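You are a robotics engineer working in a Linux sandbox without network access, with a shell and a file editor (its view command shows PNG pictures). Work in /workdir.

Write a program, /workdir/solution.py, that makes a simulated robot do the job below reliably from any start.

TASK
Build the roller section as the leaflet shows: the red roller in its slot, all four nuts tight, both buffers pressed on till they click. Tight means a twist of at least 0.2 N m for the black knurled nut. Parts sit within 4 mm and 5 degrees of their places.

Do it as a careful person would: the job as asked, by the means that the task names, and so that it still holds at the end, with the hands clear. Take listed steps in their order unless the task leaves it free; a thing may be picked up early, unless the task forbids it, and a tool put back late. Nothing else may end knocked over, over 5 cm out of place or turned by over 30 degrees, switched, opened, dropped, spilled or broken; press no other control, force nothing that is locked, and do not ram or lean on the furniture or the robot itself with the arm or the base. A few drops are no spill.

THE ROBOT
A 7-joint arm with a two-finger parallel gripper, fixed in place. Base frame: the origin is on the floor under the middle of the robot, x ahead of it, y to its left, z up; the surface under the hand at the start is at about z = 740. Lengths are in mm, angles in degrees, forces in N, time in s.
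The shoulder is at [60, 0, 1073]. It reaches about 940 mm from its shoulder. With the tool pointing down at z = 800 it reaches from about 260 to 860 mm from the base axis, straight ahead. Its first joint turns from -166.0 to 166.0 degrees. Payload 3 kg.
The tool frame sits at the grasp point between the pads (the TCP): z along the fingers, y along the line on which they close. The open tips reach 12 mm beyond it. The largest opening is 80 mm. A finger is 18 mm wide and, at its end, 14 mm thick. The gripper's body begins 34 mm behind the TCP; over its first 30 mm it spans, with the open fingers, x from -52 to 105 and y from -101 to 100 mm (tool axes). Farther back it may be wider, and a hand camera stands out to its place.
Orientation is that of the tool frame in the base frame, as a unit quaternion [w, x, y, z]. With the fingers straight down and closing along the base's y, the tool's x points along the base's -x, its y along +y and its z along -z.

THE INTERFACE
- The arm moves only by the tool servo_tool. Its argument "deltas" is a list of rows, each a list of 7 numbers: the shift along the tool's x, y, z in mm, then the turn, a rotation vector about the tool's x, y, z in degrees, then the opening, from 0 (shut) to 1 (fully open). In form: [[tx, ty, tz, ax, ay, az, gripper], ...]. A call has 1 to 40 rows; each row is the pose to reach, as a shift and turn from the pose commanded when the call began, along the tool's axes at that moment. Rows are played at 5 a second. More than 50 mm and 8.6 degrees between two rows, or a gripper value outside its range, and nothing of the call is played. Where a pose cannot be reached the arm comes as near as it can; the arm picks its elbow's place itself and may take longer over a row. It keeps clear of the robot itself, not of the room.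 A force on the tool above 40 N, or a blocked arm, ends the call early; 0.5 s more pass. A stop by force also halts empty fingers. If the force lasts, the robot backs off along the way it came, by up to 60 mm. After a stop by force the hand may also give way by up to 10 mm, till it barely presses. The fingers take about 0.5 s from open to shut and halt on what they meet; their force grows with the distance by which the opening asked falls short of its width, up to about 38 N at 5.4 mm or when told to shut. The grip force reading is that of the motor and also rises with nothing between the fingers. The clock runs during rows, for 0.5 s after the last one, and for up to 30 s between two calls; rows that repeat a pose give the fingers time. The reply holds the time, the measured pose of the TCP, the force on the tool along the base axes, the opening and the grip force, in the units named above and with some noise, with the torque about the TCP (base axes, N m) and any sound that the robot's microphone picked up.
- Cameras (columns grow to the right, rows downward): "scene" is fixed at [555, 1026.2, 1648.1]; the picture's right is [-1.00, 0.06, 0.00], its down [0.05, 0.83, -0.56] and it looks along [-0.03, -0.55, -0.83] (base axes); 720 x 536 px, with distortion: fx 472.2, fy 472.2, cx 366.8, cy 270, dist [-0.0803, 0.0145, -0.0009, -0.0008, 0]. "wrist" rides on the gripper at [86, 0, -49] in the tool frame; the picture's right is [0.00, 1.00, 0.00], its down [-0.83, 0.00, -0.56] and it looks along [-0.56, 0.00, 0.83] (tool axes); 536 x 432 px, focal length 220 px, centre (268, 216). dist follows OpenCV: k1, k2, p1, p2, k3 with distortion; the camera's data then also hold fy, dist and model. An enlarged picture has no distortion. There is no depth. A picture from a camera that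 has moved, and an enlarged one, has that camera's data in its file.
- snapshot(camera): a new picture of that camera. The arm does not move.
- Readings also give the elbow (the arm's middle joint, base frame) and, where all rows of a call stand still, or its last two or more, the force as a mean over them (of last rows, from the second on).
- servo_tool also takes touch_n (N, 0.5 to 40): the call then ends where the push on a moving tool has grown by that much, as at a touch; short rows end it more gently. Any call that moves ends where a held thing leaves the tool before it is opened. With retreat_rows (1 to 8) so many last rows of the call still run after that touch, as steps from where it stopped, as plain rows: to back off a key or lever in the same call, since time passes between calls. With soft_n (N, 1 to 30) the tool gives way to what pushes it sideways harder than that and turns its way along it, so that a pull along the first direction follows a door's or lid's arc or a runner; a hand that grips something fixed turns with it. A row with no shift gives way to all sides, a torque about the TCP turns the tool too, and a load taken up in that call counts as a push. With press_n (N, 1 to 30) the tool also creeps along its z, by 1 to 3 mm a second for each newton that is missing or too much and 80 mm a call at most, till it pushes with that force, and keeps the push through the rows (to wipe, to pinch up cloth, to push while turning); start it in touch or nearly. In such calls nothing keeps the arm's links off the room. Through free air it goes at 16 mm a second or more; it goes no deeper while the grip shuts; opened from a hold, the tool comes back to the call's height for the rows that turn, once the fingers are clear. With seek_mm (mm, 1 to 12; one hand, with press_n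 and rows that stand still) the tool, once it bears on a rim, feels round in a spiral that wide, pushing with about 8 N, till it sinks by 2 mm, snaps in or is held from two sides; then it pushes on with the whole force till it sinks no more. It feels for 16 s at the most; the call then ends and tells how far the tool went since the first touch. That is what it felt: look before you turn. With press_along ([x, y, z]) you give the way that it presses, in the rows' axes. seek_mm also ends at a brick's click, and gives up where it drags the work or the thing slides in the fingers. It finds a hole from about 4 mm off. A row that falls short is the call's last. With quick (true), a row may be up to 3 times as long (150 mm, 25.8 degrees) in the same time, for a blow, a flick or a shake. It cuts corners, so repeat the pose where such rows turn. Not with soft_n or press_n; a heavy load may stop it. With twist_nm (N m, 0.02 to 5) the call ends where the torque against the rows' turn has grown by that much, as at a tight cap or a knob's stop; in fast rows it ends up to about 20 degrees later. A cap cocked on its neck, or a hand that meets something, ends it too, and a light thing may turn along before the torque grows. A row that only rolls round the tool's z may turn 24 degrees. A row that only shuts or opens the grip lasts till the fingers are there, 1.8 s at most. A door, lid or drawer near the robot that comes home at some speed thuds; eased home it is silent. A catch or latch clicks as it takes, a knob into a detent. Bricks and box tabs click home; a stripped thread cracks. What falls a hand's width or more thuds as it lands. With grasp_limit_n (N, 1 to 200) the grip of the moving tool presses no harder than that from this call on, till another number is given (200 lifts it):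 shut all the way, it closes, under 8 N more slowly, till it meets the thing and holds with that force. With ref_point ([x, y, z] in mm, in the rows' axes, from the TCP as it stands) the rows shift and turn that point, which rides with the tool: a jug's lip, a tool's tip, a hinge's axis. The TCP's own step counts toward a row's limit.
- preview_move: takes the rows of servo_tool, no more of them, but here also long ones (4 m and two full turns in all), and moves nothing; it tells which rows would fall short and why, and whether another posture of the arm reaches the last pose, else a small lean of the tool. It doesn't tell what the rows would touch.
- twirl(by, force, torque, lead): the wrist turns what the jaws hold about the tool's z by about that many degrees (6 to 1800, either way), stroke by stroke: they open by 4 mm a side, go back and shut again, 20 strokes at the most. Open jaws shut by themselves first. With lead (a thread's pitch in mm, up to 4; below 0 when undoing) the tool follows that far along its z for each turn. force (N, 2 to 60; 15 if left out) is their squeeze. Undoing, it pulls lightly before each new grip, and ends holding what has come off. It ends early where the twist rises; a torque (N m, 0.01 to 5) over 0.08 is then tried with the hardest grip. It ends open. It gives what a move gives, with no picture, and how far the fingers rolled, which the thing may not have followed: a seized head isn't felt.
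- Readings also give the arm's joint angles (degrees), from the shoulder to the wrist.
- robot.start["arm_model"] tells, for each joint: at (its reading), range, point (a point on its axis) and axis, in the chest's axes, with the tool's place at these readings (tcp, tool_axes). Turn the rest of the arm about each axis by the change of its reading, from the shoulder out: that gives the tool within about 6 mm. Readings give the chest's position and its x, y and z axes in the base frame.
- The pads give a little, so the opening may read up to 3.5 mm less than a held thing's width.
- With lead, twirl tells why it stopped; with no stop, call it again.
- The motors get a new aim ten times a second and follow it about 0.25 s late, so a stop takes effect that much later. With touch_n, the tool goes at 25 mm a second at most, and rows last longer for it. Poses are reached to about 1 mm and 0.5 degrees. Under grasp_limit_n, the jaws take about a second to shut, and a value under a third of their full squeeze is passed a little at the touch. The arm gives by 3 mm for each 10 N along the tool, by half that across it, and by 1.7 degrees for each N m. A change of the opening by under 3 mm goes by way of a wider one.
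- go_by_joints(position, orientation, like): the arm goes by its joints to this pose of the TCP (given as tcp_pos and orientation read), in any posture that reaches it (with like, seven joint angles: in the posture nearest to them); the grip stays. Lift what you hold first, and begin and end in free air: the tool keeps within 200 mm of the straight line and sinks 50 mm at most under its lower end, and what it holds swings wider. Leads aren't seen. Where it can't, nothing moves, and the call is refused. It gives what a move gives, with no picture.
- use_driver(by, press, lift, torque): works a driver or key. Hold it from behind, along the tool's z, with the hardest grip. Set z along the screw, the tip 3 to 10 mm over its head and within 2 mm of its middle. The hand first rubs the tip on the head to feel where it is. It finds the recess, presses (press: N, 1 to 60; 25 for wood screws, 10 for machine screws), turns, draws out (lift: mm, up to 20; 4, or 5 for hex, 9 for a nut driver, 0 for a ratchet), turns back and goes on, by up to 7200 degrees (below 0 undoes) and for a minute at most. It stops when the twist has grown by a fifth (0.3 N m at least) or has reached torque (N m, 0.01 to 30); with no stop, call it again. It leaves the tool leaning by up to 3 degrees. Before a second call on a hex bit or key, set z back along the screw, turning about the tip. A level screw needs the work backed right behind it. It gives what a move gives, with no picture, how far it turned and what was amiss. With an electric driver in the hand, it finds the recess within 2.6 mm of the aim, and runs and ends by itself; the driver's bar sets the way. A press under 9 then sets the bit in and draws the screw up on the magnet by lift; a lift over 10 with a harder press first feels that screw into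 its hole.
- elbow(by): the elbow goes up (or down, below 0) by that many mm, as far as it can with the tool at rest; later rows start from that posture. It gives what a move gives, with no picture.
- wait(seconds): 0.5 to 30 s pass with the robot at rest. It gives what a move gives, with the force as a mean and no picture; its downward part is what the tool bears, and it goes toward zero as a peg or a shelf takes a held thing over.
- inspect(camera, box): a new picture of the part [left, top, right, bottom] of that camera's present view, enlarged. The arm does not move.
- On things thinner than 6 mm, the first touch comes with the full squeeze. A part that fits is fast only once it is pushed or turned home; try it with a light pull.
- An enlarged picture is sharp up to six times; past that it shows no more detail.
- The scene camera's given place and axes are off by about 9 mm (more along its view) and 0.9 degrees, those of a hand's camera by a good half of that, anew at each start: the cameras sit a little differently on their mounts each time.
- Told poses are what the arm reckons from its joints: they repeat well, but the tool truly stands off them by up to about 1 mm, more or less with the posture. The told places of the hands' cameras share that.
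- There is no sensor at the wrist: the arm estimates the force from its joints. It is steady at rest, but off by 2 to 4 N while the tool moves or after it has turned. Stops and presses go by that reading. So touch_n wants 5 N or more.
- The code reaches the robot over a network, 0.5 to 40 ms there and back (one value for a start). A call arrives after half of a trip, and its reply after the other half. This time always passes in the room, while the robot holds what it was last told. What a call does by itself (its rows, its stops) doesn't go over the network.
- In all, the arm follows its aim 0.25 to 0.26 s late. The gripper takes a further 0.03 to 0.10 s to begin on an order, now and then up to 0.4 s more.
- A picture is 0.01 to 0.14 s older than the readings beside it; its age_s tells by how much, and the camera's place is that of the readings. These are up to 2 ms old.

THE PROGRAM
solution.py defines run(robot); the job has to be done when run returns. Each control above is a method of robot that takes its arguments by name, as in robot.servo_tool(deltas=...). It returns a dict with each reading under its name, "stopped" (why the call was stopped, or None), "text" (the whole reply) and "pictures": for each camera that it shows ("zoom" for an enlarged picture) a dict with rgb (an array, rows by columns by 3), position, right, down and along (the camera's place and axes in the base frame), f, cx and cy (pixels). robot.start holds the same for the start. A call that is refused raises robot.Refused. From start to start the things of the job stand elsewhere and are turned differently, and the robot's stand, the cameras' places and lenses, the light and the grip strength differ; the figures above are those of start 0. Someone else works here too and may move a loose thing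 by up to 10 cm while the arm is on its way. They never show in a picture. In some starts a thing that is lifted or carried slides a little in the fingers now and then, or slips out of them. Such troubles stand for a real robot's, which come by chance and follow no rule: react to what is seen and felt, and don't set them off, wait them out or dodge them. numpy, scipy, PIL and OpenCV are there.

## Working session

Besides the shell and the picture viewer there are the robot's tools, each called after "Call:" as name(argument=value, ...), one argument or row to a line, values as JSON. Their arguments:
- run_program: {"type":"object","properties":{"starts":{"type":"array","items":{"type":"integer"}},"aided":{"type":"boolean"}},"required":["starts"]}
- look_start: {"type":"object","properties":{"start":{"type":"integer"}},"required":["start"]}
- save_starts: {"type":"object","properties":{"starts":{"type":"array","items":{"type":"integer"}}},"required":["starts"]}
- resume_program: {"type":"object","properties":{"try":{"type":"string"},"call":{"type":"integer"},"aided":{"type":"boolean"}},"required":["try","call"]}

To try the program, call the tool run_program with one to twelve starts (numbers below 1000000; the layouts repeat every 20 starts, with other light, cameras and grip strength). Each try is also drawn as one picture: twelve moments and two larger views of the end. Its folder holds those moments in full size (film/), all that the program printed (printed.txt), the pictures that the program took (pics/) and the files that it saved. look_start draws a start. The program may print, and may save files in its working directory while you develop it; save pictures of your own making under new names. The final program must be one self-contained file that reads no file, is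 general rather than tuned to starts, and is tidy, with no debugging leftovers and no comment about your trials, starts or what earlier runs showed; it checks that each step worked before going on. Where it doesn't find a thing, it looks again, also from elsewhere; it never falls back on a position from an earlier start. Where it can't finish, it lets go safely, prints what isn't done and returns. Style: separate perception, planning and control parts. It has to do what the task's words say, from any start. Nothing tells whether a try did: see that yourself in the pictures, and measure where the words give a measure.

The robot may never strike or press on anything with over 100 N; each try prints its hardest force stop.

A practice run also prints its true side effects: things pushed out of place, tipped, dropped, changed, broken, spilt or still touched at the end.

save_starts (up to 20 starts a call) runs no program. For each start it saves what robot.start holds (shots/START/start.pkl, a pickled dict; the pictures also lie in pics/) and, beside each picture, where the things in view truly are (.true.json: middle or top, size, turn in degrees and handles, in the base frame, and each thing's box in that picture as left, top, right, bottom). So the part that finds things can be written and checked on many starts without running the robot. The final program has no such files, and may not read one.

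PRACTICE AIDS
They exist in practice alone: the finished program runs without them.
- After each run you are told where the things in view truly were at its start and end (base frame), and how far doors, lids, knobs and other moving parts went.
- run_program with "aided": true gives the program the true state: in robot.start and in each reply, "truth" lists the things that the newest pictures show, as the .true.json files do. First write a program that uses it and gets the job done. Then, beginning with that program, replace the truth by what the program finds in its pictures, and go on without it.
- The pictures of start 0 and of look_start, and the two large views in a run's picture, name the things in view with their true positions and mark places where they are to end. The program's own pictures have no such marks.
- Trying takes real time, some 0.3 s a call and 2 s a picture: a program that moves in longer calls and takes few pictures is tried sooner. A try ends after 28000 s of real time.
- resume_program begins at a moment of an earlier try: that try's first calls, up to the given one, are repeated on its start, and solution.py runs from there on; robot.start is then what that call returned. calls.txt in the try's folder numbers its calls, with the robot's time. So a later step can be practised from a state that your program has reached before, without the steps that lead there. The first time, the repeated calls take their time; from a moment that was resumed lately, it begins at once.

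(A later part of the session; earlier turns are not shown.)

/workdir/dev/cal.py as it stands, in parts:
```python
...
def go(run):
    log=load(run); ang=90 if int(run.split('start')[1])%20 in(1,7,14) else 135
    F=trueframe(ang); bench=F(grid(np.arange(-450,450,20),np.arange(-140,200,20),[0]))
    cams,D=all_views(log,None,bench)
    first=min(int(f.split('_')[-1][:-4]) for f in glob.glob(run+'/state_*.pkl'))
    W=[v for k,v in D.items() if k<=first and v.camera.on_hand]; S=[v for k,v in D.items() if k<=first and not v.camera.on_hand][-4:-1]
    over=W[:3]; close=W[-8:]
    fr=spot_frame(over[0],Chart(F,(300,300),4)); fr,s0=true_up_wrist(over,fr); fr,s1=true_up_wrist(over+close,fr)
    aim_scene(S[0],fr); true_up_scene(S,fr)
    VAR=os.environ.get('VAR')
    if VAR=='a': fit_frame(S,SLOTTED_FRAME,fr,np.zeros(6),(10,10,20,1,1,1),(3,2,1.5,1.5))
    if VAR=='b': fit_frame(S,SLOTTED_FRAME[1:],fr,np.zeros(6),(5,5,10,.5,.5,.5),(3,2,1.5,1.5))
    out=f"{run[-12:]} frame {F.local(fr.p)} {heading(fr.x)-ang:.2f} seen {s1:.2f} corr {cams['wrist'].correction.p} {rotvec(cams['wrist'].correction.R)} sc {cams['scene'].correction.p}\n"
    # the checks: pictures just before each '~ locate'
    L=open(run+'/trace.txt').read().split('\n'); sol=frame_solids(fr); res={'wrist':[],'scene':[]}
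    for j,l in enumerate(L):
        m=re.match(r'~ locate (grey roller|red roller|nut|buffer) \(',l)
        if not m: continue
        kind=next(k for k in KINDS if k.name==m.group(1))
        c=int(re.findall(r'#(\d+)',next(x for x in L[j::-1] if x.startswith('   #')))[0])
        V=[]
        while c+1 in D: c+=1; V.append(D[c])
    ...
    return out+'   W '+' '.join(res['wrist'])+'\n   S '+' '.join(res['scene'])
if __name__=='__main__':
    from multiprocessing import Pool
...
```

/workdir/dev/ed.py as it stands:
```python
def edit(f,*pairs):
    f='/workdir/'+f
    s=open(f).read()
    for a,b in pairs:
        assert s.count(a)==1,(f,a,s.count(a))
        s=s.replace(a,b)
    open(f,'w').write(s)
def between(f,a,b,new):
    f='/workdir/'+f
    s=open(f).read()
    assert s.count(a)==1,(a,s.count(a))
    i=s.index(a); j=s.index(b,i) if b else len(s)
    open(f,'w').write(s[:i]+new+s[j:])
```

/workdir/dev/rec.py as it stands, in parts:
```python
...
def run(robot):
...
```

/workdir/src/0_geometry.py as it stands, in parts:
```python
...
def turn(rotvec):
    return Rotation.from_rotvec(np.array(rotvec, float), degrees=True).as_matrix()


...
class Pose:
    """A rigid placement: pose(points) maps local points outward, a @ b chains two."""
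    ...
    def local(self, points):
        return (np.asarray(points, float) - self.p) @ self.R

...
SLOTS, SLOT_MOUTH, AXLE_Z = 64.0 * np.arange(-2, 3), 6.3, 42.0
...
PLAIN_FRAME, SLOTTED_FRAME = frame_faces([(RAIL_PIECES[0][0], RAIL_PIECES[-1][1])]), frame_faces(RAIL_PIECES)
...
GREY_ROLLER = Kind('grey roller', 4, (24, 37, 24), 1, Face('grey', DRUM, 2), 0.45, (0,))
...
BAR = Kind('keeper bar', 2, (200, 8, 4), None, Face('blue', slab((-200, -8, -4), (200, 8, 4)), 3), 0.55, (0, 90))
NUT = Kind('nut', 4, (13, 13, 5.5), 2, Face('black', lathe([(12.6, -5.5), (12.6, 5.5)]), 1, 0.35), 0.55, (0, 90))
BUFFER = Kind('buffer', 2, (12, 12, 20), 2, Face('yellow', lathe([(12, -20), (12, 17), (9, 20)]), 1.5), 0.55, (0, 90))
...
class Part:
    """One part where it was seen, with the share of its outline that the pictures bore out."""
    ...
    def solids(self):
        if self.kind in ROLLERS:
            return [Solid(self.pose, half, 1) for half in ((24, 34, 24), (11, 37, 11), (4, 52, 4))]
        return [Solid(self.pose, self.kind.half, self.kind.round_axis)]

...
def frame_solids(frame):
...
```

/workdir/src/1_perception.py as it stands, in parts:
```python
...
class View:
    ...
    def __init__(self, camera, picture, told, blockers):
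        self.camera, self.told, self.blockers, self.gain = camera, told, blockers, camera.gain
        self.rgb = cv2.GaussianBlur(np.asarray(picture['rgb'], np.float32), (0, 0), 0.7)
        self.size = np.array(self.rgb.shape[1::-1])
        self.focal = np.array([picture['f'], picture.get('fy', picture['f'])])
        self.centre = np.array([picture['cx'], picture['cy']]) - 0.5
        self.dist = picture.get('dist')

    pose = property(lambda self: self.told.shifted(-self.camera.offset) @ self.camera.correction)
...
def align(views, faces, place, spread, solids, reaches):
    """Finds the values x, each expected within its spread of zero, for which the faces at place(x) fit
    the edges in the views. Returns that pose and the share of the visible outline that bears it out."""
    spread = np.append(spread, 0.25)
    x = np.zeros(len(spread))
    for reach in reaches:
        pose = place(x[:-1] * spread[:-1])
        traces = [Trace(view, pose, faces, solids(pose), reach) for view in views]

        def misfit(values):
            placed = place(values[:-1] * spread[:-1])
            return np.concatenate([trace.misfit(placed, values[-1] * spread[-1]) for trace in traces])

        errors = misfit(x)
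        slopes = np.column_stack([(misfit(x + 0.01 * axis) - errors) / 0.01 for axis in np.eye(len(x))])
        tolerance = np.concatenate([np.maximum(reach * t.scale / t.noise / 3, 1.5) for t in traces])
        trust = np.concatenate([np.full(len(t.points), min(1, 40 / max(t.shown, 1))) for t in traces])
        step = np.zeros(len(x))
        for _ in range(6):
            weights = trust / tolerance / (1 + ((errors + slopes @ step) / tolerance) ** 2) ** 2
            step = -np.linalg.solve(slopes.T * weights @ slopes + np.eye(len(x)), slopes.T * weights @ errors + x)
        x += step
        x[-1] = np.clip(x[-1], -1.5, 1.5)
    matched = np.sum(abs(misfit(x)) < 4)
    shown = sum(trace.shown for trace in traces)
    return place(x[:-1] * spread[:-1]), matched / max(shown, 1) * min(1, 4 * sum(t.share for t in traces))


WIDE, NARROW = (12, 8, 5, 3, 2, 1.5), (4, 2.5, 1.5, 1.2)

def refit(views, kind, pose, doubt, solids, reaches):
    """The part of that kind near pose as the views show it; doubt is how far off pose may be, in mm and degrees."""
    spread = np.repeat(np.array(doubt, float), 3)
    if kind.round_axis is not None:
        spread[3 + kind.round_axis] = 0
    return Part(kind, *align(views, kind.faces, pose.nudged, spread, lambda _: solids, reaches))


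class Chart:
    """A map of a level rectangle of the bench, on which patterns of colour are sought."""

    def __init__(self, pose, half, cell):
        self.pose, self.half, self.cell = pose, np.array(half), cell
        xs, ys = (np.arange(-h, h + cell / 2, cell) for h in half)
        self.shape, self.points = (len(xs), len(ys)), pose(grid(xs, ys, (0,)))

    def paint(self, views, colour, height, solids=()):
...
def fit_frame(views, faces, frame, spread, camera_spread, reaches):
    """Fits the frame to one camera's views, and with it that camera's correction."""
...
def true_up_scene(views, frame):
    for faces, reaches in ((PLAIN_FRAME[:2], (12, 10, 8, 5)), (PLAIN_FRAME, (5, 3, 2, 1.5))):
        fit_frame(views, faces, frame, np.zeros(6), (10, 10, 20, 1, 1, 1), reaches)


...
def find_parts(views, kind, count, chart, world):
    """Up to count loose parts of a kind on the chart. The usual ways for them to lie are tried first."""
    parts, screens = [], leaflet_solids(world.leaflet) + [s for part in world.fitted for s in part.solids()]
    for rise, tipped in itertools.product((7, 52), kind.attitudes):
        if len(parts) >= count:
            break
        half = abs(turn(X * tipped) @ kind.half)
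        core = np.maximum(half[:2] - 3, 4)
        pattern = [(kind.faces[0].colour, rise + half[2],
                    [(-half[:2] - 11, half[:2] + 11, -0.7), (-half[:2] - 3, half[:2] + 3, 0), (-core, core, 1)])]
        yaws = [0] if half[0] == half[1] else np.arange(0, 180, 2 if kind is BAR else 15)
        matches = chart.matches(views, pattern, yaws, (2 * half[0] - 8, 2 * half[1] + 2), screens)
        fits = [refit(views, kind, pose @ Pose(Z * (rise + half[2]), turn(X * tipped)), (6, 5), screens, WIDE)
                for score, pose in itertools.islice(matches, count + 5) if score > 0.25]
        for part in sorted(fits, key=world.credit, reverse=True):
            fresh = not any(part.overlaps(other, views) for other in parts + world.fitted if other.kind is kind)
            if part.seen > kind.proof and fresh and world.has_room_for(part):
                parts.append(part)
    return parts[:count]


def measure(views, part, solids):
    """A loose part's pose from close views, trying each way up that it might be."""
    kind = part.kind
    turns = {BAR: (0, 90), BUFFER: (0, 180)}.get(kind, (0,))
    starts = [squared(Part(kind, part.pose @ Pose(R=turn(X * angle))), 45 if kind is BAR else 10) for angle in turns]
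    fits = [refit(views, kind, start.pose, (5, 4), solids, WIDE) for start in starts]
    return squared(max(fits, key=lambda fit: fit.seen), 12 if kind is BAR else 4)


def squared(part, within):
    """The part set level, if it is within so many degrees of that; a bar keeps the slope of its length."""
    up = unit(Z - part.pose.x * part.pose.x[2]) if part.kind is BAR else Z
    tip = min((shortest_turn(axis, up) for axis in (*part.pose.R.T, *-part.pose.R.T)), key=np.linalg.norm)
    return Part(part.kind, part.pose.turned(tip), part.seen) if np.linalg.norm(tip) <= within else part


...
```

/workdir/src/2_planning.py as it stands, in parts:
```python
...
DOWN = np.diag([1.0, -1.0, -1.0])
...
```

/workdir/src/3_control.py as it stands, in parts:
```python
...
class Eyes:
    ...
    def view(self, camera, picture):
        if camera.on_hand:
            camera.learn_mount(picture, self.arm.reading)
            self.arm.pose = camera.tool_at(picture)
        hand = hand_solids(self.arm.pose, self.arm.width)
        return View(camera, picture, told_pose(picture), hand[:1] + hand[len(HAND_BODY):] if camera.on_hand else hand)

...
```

```bash
cd /workdir/dev; python3 - <<'E'
from ed import *
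edit('src/1_perception.py',
("""    for faces, reaches in ((PLAIN_FRAME[:2], (12, 10, 8, 5)), (PLAIN_FRAME, (5, 3, 2, 1.5))):
        fit_frame(views, faces, frame, np.zeros(6), (10, 10, 20, 1, 1, 1), reaches)
""","""    \"\"\"Fits the scene camera to the frame: first to its plate, and at last to its upper faces alone.\"\"\"
    stages = (PLAIN_FRAME[:2], (12, 10, 8, 5)), (PLAIN_FRAME, (5, 3, 2)), (SLOTTED_FRAME[1:], (3, 2, 1.5, 1.5))
    for faces, reaches in stages:
        fit_frame(views, faces, frame, np.zeros(6), (8, 8, 15, 0.8, 0.8, 0.8), reaches)
"""))
between('src/1_perception.py','def refit','class Chart','''def refit(views, kind, pose, doubt, solids, reaches):
    """The part of that kind near pose as the views show it. doubt is how far off pose may be: in mm sideways,
    in mm up or down, and in degrees."""
    spread = np.repeat(np.array(doubt, float), (2, 1, 3))
    if kind.round_axis is not None:
        spread[3 + kind.round_axis] = 0

    def place(x):
        return Pose(pose.p + x[:3], pose.R @ turn(x[3:]))

    return Part(kind, *align(views, kind.faces, place, spread, lambda _: solids, reaches))


''')
edit('src/1_perception.py',("(6, 5), screens","(6, 6, 5), screens"),("(5, 4), solids, WIDE","(5, 5, 4), solids, WIDE"),
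("min(1, 40 / max(t.shown, 1))","t.view.weight * min(1, 40 / max(t.shown, 1))"),
("        self.dist = picture.get('dist')\n","        self.dist, self.weight = picture.get('dist'), 1.0\n"),
("""    turns = {BAR: (0, 90), BUFFER: (0, 180)}.get(kind, (0,))
    starts = [squared(Part(kind, part.pose @ Pose(R=turn(X * angle))), 45 if kind is BAR else 10) for angle in turns]
""","""    turns = {BAR: (0, 90), BUFFER: (0, 180)}.get(kind, (0,))
    starts = [squared(Part(kind, part.pose @ Pose(R=turn(X * angle))), 45 if kind is BAR else 10) for angle in turns]
    starts = [start for start in starts if kind is not BUFFER or start.pose.z[2] > -0.7]
"""))
edit('dev/cal.py',("""
    VAR=os.environ.get('VAR')
    if VAR=='a': fit_frame(S,SLOTTED_FRAME,fr,np.zeros(6),(10,10,20,1,1,1),(3,2,1.5,1.5))
    if VAR=='b': fit_frame(S,SLOTTED_FRAME[1:],fr,np.zeros(6),(5,5,10,.5,.5,.5),(3,2,1.5,1.5))""",""),
("    # the checks:","    if os.environ.get('GRIP'): return grips(run,D,fr)\n    # the checks:"),
("if __name__","""def grips(run,D,fr):
    L=open(run+'/trace.txt').read().split('\\n'); sol=frame_solids(fr); out=run[-12:]
    for j,l in enumerate(L):
        m=re.match(r'~ == place (bar|nut|buffer)',l)
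        if not m: continue
        kind={'bar':BAR,'nut':NUT,'buffer':BUFFER}[m.group(1)]
        k=next((i for i in range(j,len(L)) if L[i].startswith('~ measure_grip')),None)
        if k is None: continue
        c=int(re.findall(r'#(\\d+)',next(x for x in L[k::-1] if x.startswith('   #')))[0]); V=[]
        while c+1 in D: c+=1; V.append(D[c])
        tool=V[0].tool; W=[v for v in V if v.camera.on_hand]
        P=tool@Pose({BAR:(32,0,10),NUT:(0,0,12.5),BUFFER:(0,0,16)}[kind],DOWN)
        s=sol+([s for x in SLOTS for s in Part(GREY_ROLLER,fr@Pose((x,0,AXLE_Z))).solids()])
        res=[]
        for vs,w,d in((W,1,(0.7,4,2)),(V,1,(2,4,2)),(V,0.03,(0.7,4,2))):
            for v in vs:
                if not v.camera.on_hand: v.weight=w
            f=refit(vs,kind,P,d,s,WIDE); res.append('%5.1f %4.1f %5.1f (%.2f)'%(*tool.local(f.pose.p),f.seen))
        out+='\\n %-6s'%m.group(1)+' | '.join(res)
    return out
if __name__"""))
E
GRIP=1 python3 cal.py ../runs/019_start{23,25,36,38} ../runs/017_start{0,15,19}
```

```text
/019_start23
 bar    32.0 -0.1  11.3 (1.00) |  31.4  0.0  10.6 (1.00) |  31.9 -0.1  10.6 (0.99)
 bar    32.0  0.2  10.6 (1.00) |  31.6  0.2  10.9 (1.00) |  31.9  0.2  10.8 (1.00)
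 nut    -0.1  0.1  12.3 (0.95) |  -1.1  0.1  13.0 (0.99) |  -0.1  0.2  12.3 (0.92)
 nut     0.0  0.2  13.2 (1.00) |  -0.5  0.2  13.5 (0.97) |  -0.0  0.2  13.2 (0.98)
 nut     0.1  0.0  12.6 (0.94) |  -0.0  0.1  12.7 (0.97) |   0.1  0.0  12.7 (0.95)
 nut    -0.1 -0.1  13.3 (0.96) |  -0.7 -0.2  13.7 (0.96) |  -0.1 -0.1  13.3 (0.96)
 buffer -0.3  0.0  15.9 (0.98) |   0.5  0.0  15.3 (0.99) |  -0.3  0.0  15.9 (0.86)
 buffer -0.6  0.1  16.4 (0.96) |  -1.6  0.2  17.1 (0.93) |  -0.6  0.1  16.4 (0.96)
/019_start25
 bar    32.0  0.0  11.4 (1.00) |  31.1  0.0  10.3 (1.00) |  32.0  0.0  11.0 (1.00)
 bar    32.0  0.2   9.6 (0.98) |  31.0  0.0   9.5 (0.95) |  32.0  0.2   9.0 (0.94)
 nut     0.0  0.2  12.7 (0.96) |  -0.5  0.2  13.2 (0.98) |  -0.1  0.3  12.8 (0.97)
 nut    -0.1  0.1  11.6 (1.00) |  -0.5 -0.0  11.9 (0.96) |  -0.1  0.1  11.7 (0.98)
 nut    -0.1 -0.0  12.5 (0.99) |  -0.5  0.4  12.9 (0.97) |  -0.2 -0.0  12.7 (0.98)
 nut    -0.0  0.0  12.7 (0.81) |  -1.1  0.2  13.3 (0.84) |  -0.1  0.0  12.8 (0.81)
 buffer -0.5  0.1  16.2 (0.97) |  -0.6  0.1  16.3 (0.98) |  -0.6  0.1  16.3 (0.98)
 buffer -0.5  0.2  15.5 (0.89) |  -0.5  0.2  15.4 (0.94) |  -0.5  0.2  15.4 (0.94)
/019_start36
 bar    32.0 -0.1  11.1 (0.94) |  31.6  0.0  10.8 (0.96) |  32.0 -0.1  10.8 (0.97)
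 bar    32.0  0.1  10.8 (0.99) |  32.0  0.0  10.1 (1.00) |  32.0  0.1  10.2 (1.00)
 nut    -0.2 -0.0  12.2 (0.99) |  -0.3  0.4  12.5 (0.93) |  -0.2  0.0  12.2 (0.95)
 nut    -0.1 -0.2  12.7 (1.00) |  -1.0 -0.3  13.4 (0.99) |  -0.2 -0.1  12.9 (0.98)
 nut     0.1 -0.3  12.8 (0.95) |  -0.1  0.1  12.9 (0.89) |   0.1 -0.3  12.8 (0.89)
 nut     0.0  0.1  13.4 (0.99) |   0.2  0.2  13.3 (1.00) |   0.1  0.1  13.4 (0.99)
 buffer -0.2 -0.1  16.4 (0.97) |   0.2 -0.1  16.1 (0.98) |   0.0 -0.1  16.3 (0.98)
 buffer -0.3 -0.0  15.8 (0.97) |   0.3 -0.0  15.4 (0.98) |  -0.1 -0.0  15.7 (0.98)
/019_start38
 bar    32.0  0.2  11.3 (1.00) |  32.1  0.3  11.8 (1.00) |  32.0  0.3  11.5 (1.00)
 bar    32.0  0.3  11.4 (1.00) |  32.7  0.4  12.1 (0.95) |  32.0  0.3  11.8 (0.95)
 nut    -0.2 -0.0  11.3 (0.96) |  -0.1  0.3  11.2 (0.91) |  -0.1  0.0  11.3 (0.93)
 nut    -0.0  0.5  12.2 (0.97) |  -0.2  0.5  12.3 (0.98) |  -0.0  0.5  12.2 (0.97)
 nut     0.2  0.2  13.2 (1.00) |  -0.4  0.5  13.6 (0.90) |   0.1  0.3  13.2 (0.89)
 nut     0.1  0.3  11.9 (1.00) |   0.4  0.3  11.6 (1.00) |   0.1  0.3  11.9 (1.00)
 buffer -0.4  0.8  16.6 (0.96) |  -0.4  0.8  16.5 (0.96) |  -0.4  0.8  16.5 (0.97)
 buffer -0.1  0.1  24.0 (0.96) |   0.5  0.1  23.6 (0.97) |  -0.0  0.1  23.9 (0.97)
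s/017_start0
 bar    32.0  0.2  12.9 (0.99) |  31.4  0.3  12.6 (1.00) |  31.9  0.2  12.7 (1.00)
 bar    32.0  0.3  11.3 (1.00) |  31.7  0.3  10.4 (1.00) |  31.9  0.3  10.6 (1.00)
 bar    32.0  0.1  10.6 (1.00) |  31.5  0.1   9.6 (0.99) |  31.9  0.1   9.9 (0.99)
 bar    32.0  0.2  12.3 (1.00) |  32.0  0.1  11.8 (0.97) |  32.0  0.1  11.9 (0.97)
 nut     0.0  0.1  12.3 (1.00) |   0.3  0.1  12.1 (0.99) |   0.1  0.1  12.3 (1.00)
 nut    -0.1  0.2  12.3 (1.00) |  -0.4  0.1  12.4 (1.00) |  -0.1  0.2  12.3 (1.00)
 nut    -0.2  0.6  12.3 (0.96) |  -0.3  0.6  12.3 (0.97) |  -0.2  0.6  12.3 (0.97)
 nut    -0.1 -0.2  15.0 (0.96) |  -0.6 -0.6  15.2 (0.95) |  -0.1 -0.2  15.0 (0.96)
 buffer -0.6  0.1  16.2 (1.00) |   0.2  0.1  15.8 (1.00) |  -0.6  0.1  16.2 (1.00)
 buffer -0.9  0.0  17.1 (0.96) |  -0.7  0.1  16.9 (0.98) |  -0.9  0.1  17.1 (0.96)
/017_start15
 bar    32.0 -0.1  11.4 (1.00) |  32.2 -0.1  10.8 (1.00) |  32.0 -0.1  10.7 (1.00)
 bar    32.0  0.0  10.6 (1.00) |  31.3 -0.1  10.1 (0.99) |  32.0  0.0  10.3 (0.99)
 nut    -0.0 -0.2  12.3 (0.98) |   1.4  0.1  11.2 (0.84) |   0.0 -0.2  12.3 (0.91)
 nut    -0.2  0.1  11.7 (0.99) |  -0.9  0.1  12.2 (0.99) |  -0.2  0.1  11.7 (0.99)
 nut     0.1  0.2  12.0 (0.95) |   0.6  0.1  11.7 (0.95) |   0.1  0.2  12.0 (0.95)
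/017_start19
 bar    32.0 -0.2  11.2 (0.99) |  31.1 -0.2  10.7 (1.00) |  32.0 -0.2  11.0 (1.00)
 bar    32.0 -0.2  10.8 (1.00) |  31.5 -0.3  10.4 (0.98) |  32.0 -0.2  10.7 (0.98)
 nut    -0.3  0.0  12.2 (0.92) |  -1.6  0.2  13.1 (0.96) |  -0.3  0.0  12.2 (0.92)
 nut    -0.1 -0.4  11.9 (1.00) |  -0.2 -0.5  12.2 (1.00) |  -0.1 -0.4  12.0 (1.00)
 nut    -0.1 -0.3  12.2 (1.00) |  -0.7 -0.9  12.5 (0.96) |  -0.1 -0.3  12.2 (1.00)
 nut    -0.1 -0.3  12.2 (1.00) |  -0.1 -0.3  12.3 (1.00) |  -0.1 -0.3  12.2 (1.00)
```

```bash
cd /workdir && ls && wc -l src/*.py
```

```text
backup
build.sh
dev
pics
runs
shots
solution.py
src
start0
  275 src/0_geometry.py
  391 src/1_perception.py
  351 src/2_planning.py
  123 src/3_control.py
  434 src/4_job.py
 1574 total
```

```bash
cd /workdir && cat src/0_geometry.py
```

```text
"""Builds the roller section: five rollers, two keeper bars, four nuts and two buffers.

The file has five parts: geometry (poses and the kit's dimensions), perception,
planning, control, and the job that ties them together.
Lengths are in mm, angles in degrees, forces in N.
"""
import collections
import functools
import itertools

import cv2
import numpy as np
from scipy.spatial.transform import Rotation

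# ======================================================================================
# Geometry
# ======================================================================================

X, Y, Z = np.eye(3)


class Trouble(Exception):
    """A step did not work out."""


def unit(v):
    v = np.asarray(v, float)
    return v / np.maximum(np.linalg.norm(v, axis=-1, keepdims=True), 1e-9)


def level(v):
    return np.asarray(v, float) * [1, 1, 0]


def turn(rotvec):
    return Rotation.from_rotvec(np.array(rotvec, float), degrees=True).as_matrix()


def rotvec(R):
    return Rotation.from_matrix(R).as_rotvec(degrees=True)


def heading(v):
    return np.degrees(np.arctan2(v[1], v[0]))


def bearing(angle):
    return np.array([np.cos(np.radians(angle)), np.sin(np.radians(angle)), 0.0])


def wrap(angle, middle=0.0):
    return (angle - middle + 180) % 360 - 180 + middle


def angle_between(a, b):
    return np.degrees(np.arccos(np.clip(unit(a) @ unit(b), -1, 1)))


def shortest_turn(a, b):
    """Rotation vector that takes direction a to direction b."""
    return unit(np.cross(a, b)) * angle_between(a, b)


def grid(xs, ys, zs):
    return np.stack(np.meshgrid(xs, ys, zs, indexing='ij'), axis=-1).reshape(-1, 3).astype(float)


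def circle(radius, count=24):
    a = np.arange(count) * 2 * np.pi / count
    return radius * np.column_stack([np.cos(a), np.sin(a), 0 * a])


class Pose:
    """A rigid placement: pose(points) maps local points outward, a @ b chains two."""

    def __init__(self, p=(0, 0, 0), R=None):
        self.p = np.array(p, float)
        self.R = np.eye(3) if R is None else R

    def __call__(self, points):
        return np.asarray(points, float) @ self.R.T + self.p

    def __matmul__(self, other):
        return Pose(self(other.p), self.R @ other.R)

    def local(self, points):
        return (np.asarray(points, float) - self.p) @ self.R

    def inverse(self):
        return Pose(-self.p @ self.R, self.R.T)

    def shifted(self, by):
        return Pose(self.p + by, self.R)

    def turned(self, by, about=None):
        about = self.p if about is None else about
        return Pose(about + turn(by) @ (self.p - about), turn(by) @ self.R)

    def nudged(self, step):
        """Shifted by step[:3] and turned by step[3:], both in the pose's own axes."""
        return self @ Pose(step[:3], turn(step[3:6]))

    x = property(lambda self: self.R[:, 0])
    y = property(lambda self: self.R[:, 1])
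    z = property(lambda self: self.R[:, 2])


def upright(p, yaw=0.0):
    return Pose(p, turn(Z * yaw))


class Solid:
    """A box, or with round_axis a cylinder, for clearance and line-of-sight tests."""

    def __init__(self, pose, half, round_axis=None):
        self.pose, self.half, self.round_axis = pose, np.array(half, float), round_axis

    @staticmethod
    def spanning(pose, low, high, round_axis=None):
        low, high = np.array(low, float), np.array(high, float)
        return Solid(pose @ Pose((low + high) / 2), abs(high - low) / 2, round_axis)

    def distance(self, points):
        q = abs(self.pose.local(points))
        if self.round_axis is None:
            d = q - self.half
        else:
            k = self.round_axis
            radial = np.linalg.norm(np.delete(q, k, axis=1), axis=1)
            d = np.column_stack([q[:, k] - self.half[k], radial - self.half[k - 1]])
        return np.linalg.norm(np.maximum(d, 0), axis=1) + np.minimum(d.max(axis=1), 0)

    def hides(self, eye, points, grow=0.0):
        start = self.pose.local(eye)
        way = self.pose.local(points) - start
        way[abs(way) < 1e-9] = 1e-9
        a, b = (-self.half - grow - start) / way, (self.half + grow - start) / way
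        enter, leave = np.minimum(a, b).max(axis=1), np.maximum(a, b).min(axis=1)
        return (enter < leave) & (leave > 0) & (enter < 1)

    def skin(self, spacing):
        """Points on the surface of the box."""
        q = grid(*[np.linspace(-h, h, int(np.ceil(2 * h / spacing)) + 1) for h in self.half])
        return self.pose(q[(abs(q) > self.half - 1e-6).any(axis=1)])


# The frame's axes: x along the rails towards the buffers, z up from the bench.
BENCH_Z = 740.0
PLATE_HALF, PLATE_TOP = (225.0, 66.0), 6.0
RAIL_Y, RAIL_HALF, RAIL_TOP = 45.0, (200.0, 7.0), 47.0
SLOTS, SLOT_MOUTH, AXLE_Z = 64.0 * np.arange(-2, 3), 6.3, 42.0
STUD_X, STUD_TOP = 186.0, 66.0
BLOCK_X, BLOCK_HALF_Y, BLOCK_TOP = (204.0, 224.5), 35.5, 50.0
PIN_X, PIN_Y, PIN_TOP = 213.0, 19.0, 68.5
THREAD_PITCH, NUT_TRAVEL = 1.25, 7.5

# The leaflet's axes: x along its foot, y from the foot to the back of its stand, z up.
LEAFLET_HALF, LEAFLET_SHEET, LEAFLET_LEAN, LEAFLET_BASE = 210.0, 300.0, 28.5, 190.0
SHEET = Pose(R=turn(X * (90 - LEAFLET_LEAN)))
TOP_VIEW_MIDDLE, TOP_VIEW_HALF = (128.0, 68.0, 0.0), (76.0, 40.0)


def lathe(profile, count=48):
    return np.vstack([circle(radius, count) + Z * height for radius, height in profile])


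def slab(low, high):
    """Corners of a box, with more points between them so that any part of it can be cut off."""
    return grid(*[np.linspace(a, b, int(np.ceil((b - a) / 25)) + 1) for a, b in zip(low, high)])


class Face:
    """A convex shape of one colour, whose outline is sampled at the given spacing and may be ragged."""

    def __init__(self, colour, corners, spacing, ragged=0.12):
        self.colour, self.corners, self.spacing, self.ragged = colour, corners, spacing, ragged
        self.rim = 2 * np.sort(np.ptp(corners, axis=0))[1:].sum()


RAIL_PIECES = list(zip([-RAIL_HALF[0] + 2, *(SLOTS + SLOT_MOUTH)], [*(SLOTS - SLOT_MOUTH), RAIL_HALF[0] - 2]))


def frame_faces(rail_pieces):
    return [Face('dark', slab((-PLATE_HALF[0], -PLATE_HALF[1], 0), (*PLATE_HALF, PLATE_TOP)), 6),
            Face('steel', slab((BLOCK_X[0], -BLOCK_HALF_Y, BLOCK_TOP), (BLOCK_X[1], BLOCK_HALF_Y, BLOCK_TOP)), 4),
            *[Face('steel', slab((start, y - RAIL_HALF[1], RAIL_TOP), (end, y + RAIL_HALF[1], RAIL_TOP)), 4)
              for start, end in rail_pieces for y in (-RAIL_Y, RAIL_Y)]]


# From afar a slot's two sides are easily mixed up, so the plain frame leaves the slots out.
PLAIN_FRAME, SLOTTED_FRAME = frame_faces([(RAIL_PIECES[0][0], RAIL_PIECES[-1][1])]), frame_faces(RAIL_PIECES)
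LEAFLET_FACES = [Face('paper', SHEET(slab((-LEAFLET_HALF, 3, 0), (LEAFLET_HALF, LEAFLET_SHEET, 0))), 8)]


class Kind:
    """A sort of part: how many there are, its size about its middle, the axis it is round about, the shape it
    shows, how much of that outline proves it, and the turns about its x axis in which it can lie."""

    def __init__(self, name, count, half, round_axis, face, proof, attitudes):
        self.name, self.count, self.half, self.round_axis = name, count, np.array(half, float), round_axis
        self.faces, self.proof, self.attitudes = [face], proof, attitudes


DRUM_LENGTH = 68.0
DRUM = lathe([(22, -34), (24, -32), (24, 32), (22, 34)]) @ turn(X * 90)
GREY_ROLLER = Kind('grey roller', 4, (24, 37, 24), 1, Face('grey', DRUM, 2), 0.45, (0,))
RED_ROLLER = Kind('red roller', 1, (24, 37, 24), 1, Face('red', DRUM, 2), 0.45, (0,))
BAR = Kind('keeper bar', 2, (200, 8, 4), None, Face('blue', slab((-200, -8, -4), (200, 8, 4)), 3), 0.55, (0, 90))
NUT = Kind('nut', 4, (13, 13, 5.5), 2, Face('black', lathe([(12.6, -5.5), (12.6, 5.5)]), 1, 0.35), 0.55, (0, 90))
BUFFER = Kind('buffer', 2, (12, 12, 20), 2, Face('yellow', lathe([(12, -20), (12, 17), (9, 20)]), 1.5), 0.55, (0, 90))
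ROLLERS = (GREY_ROLLER, RED_ROLLER)
KINDS = (*ROLLERS, BAR, NUT, BUFFER)


class Part:
    """One part where it was seen, with the share of its outline that the pictures bore out."""

    def __init__(self, kind, pose, seen=0.0):
        self.kind, self.pose, self.seen, self.views = kind, pose, seen, []

    def solids(self):
        if self.kind in ROLLERS:
            return [Solid(self.pose, half, 1) for half in ((24, 34, 24), (11, 37, 11), (4, 52, 4))]
        return [Solid(self.pose, self.kind.half, self.kind.round_axis)]

    def corners(self):
        return self.pose(self.kind.faces[0].corners)

    def overlaps(self, other, views):
        """Whether this part stands on the other's line of sight in most of the views."""
        spine = self.pose(np.linspace(-0.6, 0.6, 7)[:, None] * X * self.kind.half[0])
        eyes = [view.pose.p for view in views if view.shows(spine).any()]
        return np.mean([other.solids()[0].hides(eye, 2 * spine - eye) for eye in eyes] or [0]) > 0.4


def frame_solids(frame):
    solids = [Solid.spanning(frame, (-PLATE_HALF[0], -PLATE_HALF[1], 0), (*PLATE_HALF, PLATE_TOP)),
              Solid.spanning(frame, (BLOCK_X[0], -BLOCK_HALF_Y, 0), (BLOCK_X[1], BLOCK_HALF_Y, BLOCK_TOP))]
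    for side in (-1, 1):
        solids.append(Solid(frame @ Pose((0, side * RAIL_Y, RAIL_TOP / 2)), (*RAIL_HALF, RAIL_TOP / 2)))
        solids.append(Solid(frame @ Pose((PIN_X, side * PIN_Y, PIN_TOP - 10)), (5, 5, 10), 2))
        solids += [Solid(frame @ Pose((x, side * RAIL_Y, STUD_TOP - 10)), (4, 4, 10), 2)
                   for x in (-STUD_X, STUD_X)]
    return solids


def leaflet_solids(leaflet):
    return [Solid.spanning(leaflet @ SHEET, (-LEAFLET_HALF, 0, -20), (LEAFLET_HALF, LEAFLET_SHEET, 0)),
            Solid.spanning(leaflet, (-LEAFLET_HALF, 0, 0), (LEAFLET_HALF, LEAFLET_BASE, 4))]


# The hand, in the tool's axes.
TIP, FULL_OPENING, HAND_CAMERA = 12.0, 80.0, (86.0, 0.0, -49.5)
HAND_BODY = [((-31, -101, -100), (31, 101, -34)),
             ((64, -18, -78), (106, 18, -34)),
             ((30, -10, -125), (90, 10, -70)),
             ((-66, -20, -105), (-35, 20, -52)),
             ((-50, -90, -165), (50, 60, -100)),
             ((-52, -52, -260), (52, 52, -165))]


def finger_solids(tool, opening):
    solids = []
    for side in (-1, 1):
        inner = side * opening / 2
        solids.append(Solid.spanning(tool, (-9, inner, -8), (9, inner + side * 14.5, TIP)))
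        solids.append(Solid.spanning(tool, (-10, inner + side * 4, -21), (10, inner + side * 20, -8)))
        solids.append(Solid.spanning(tool, (-11, inner, -34), (11, inner + side * 27, -21)))
    return solids


def hand_solids(tool, opening):
    return [Solid.spanning(tool, *span) for span in HAND_BODY] + finger_solids(tool, opening)
```

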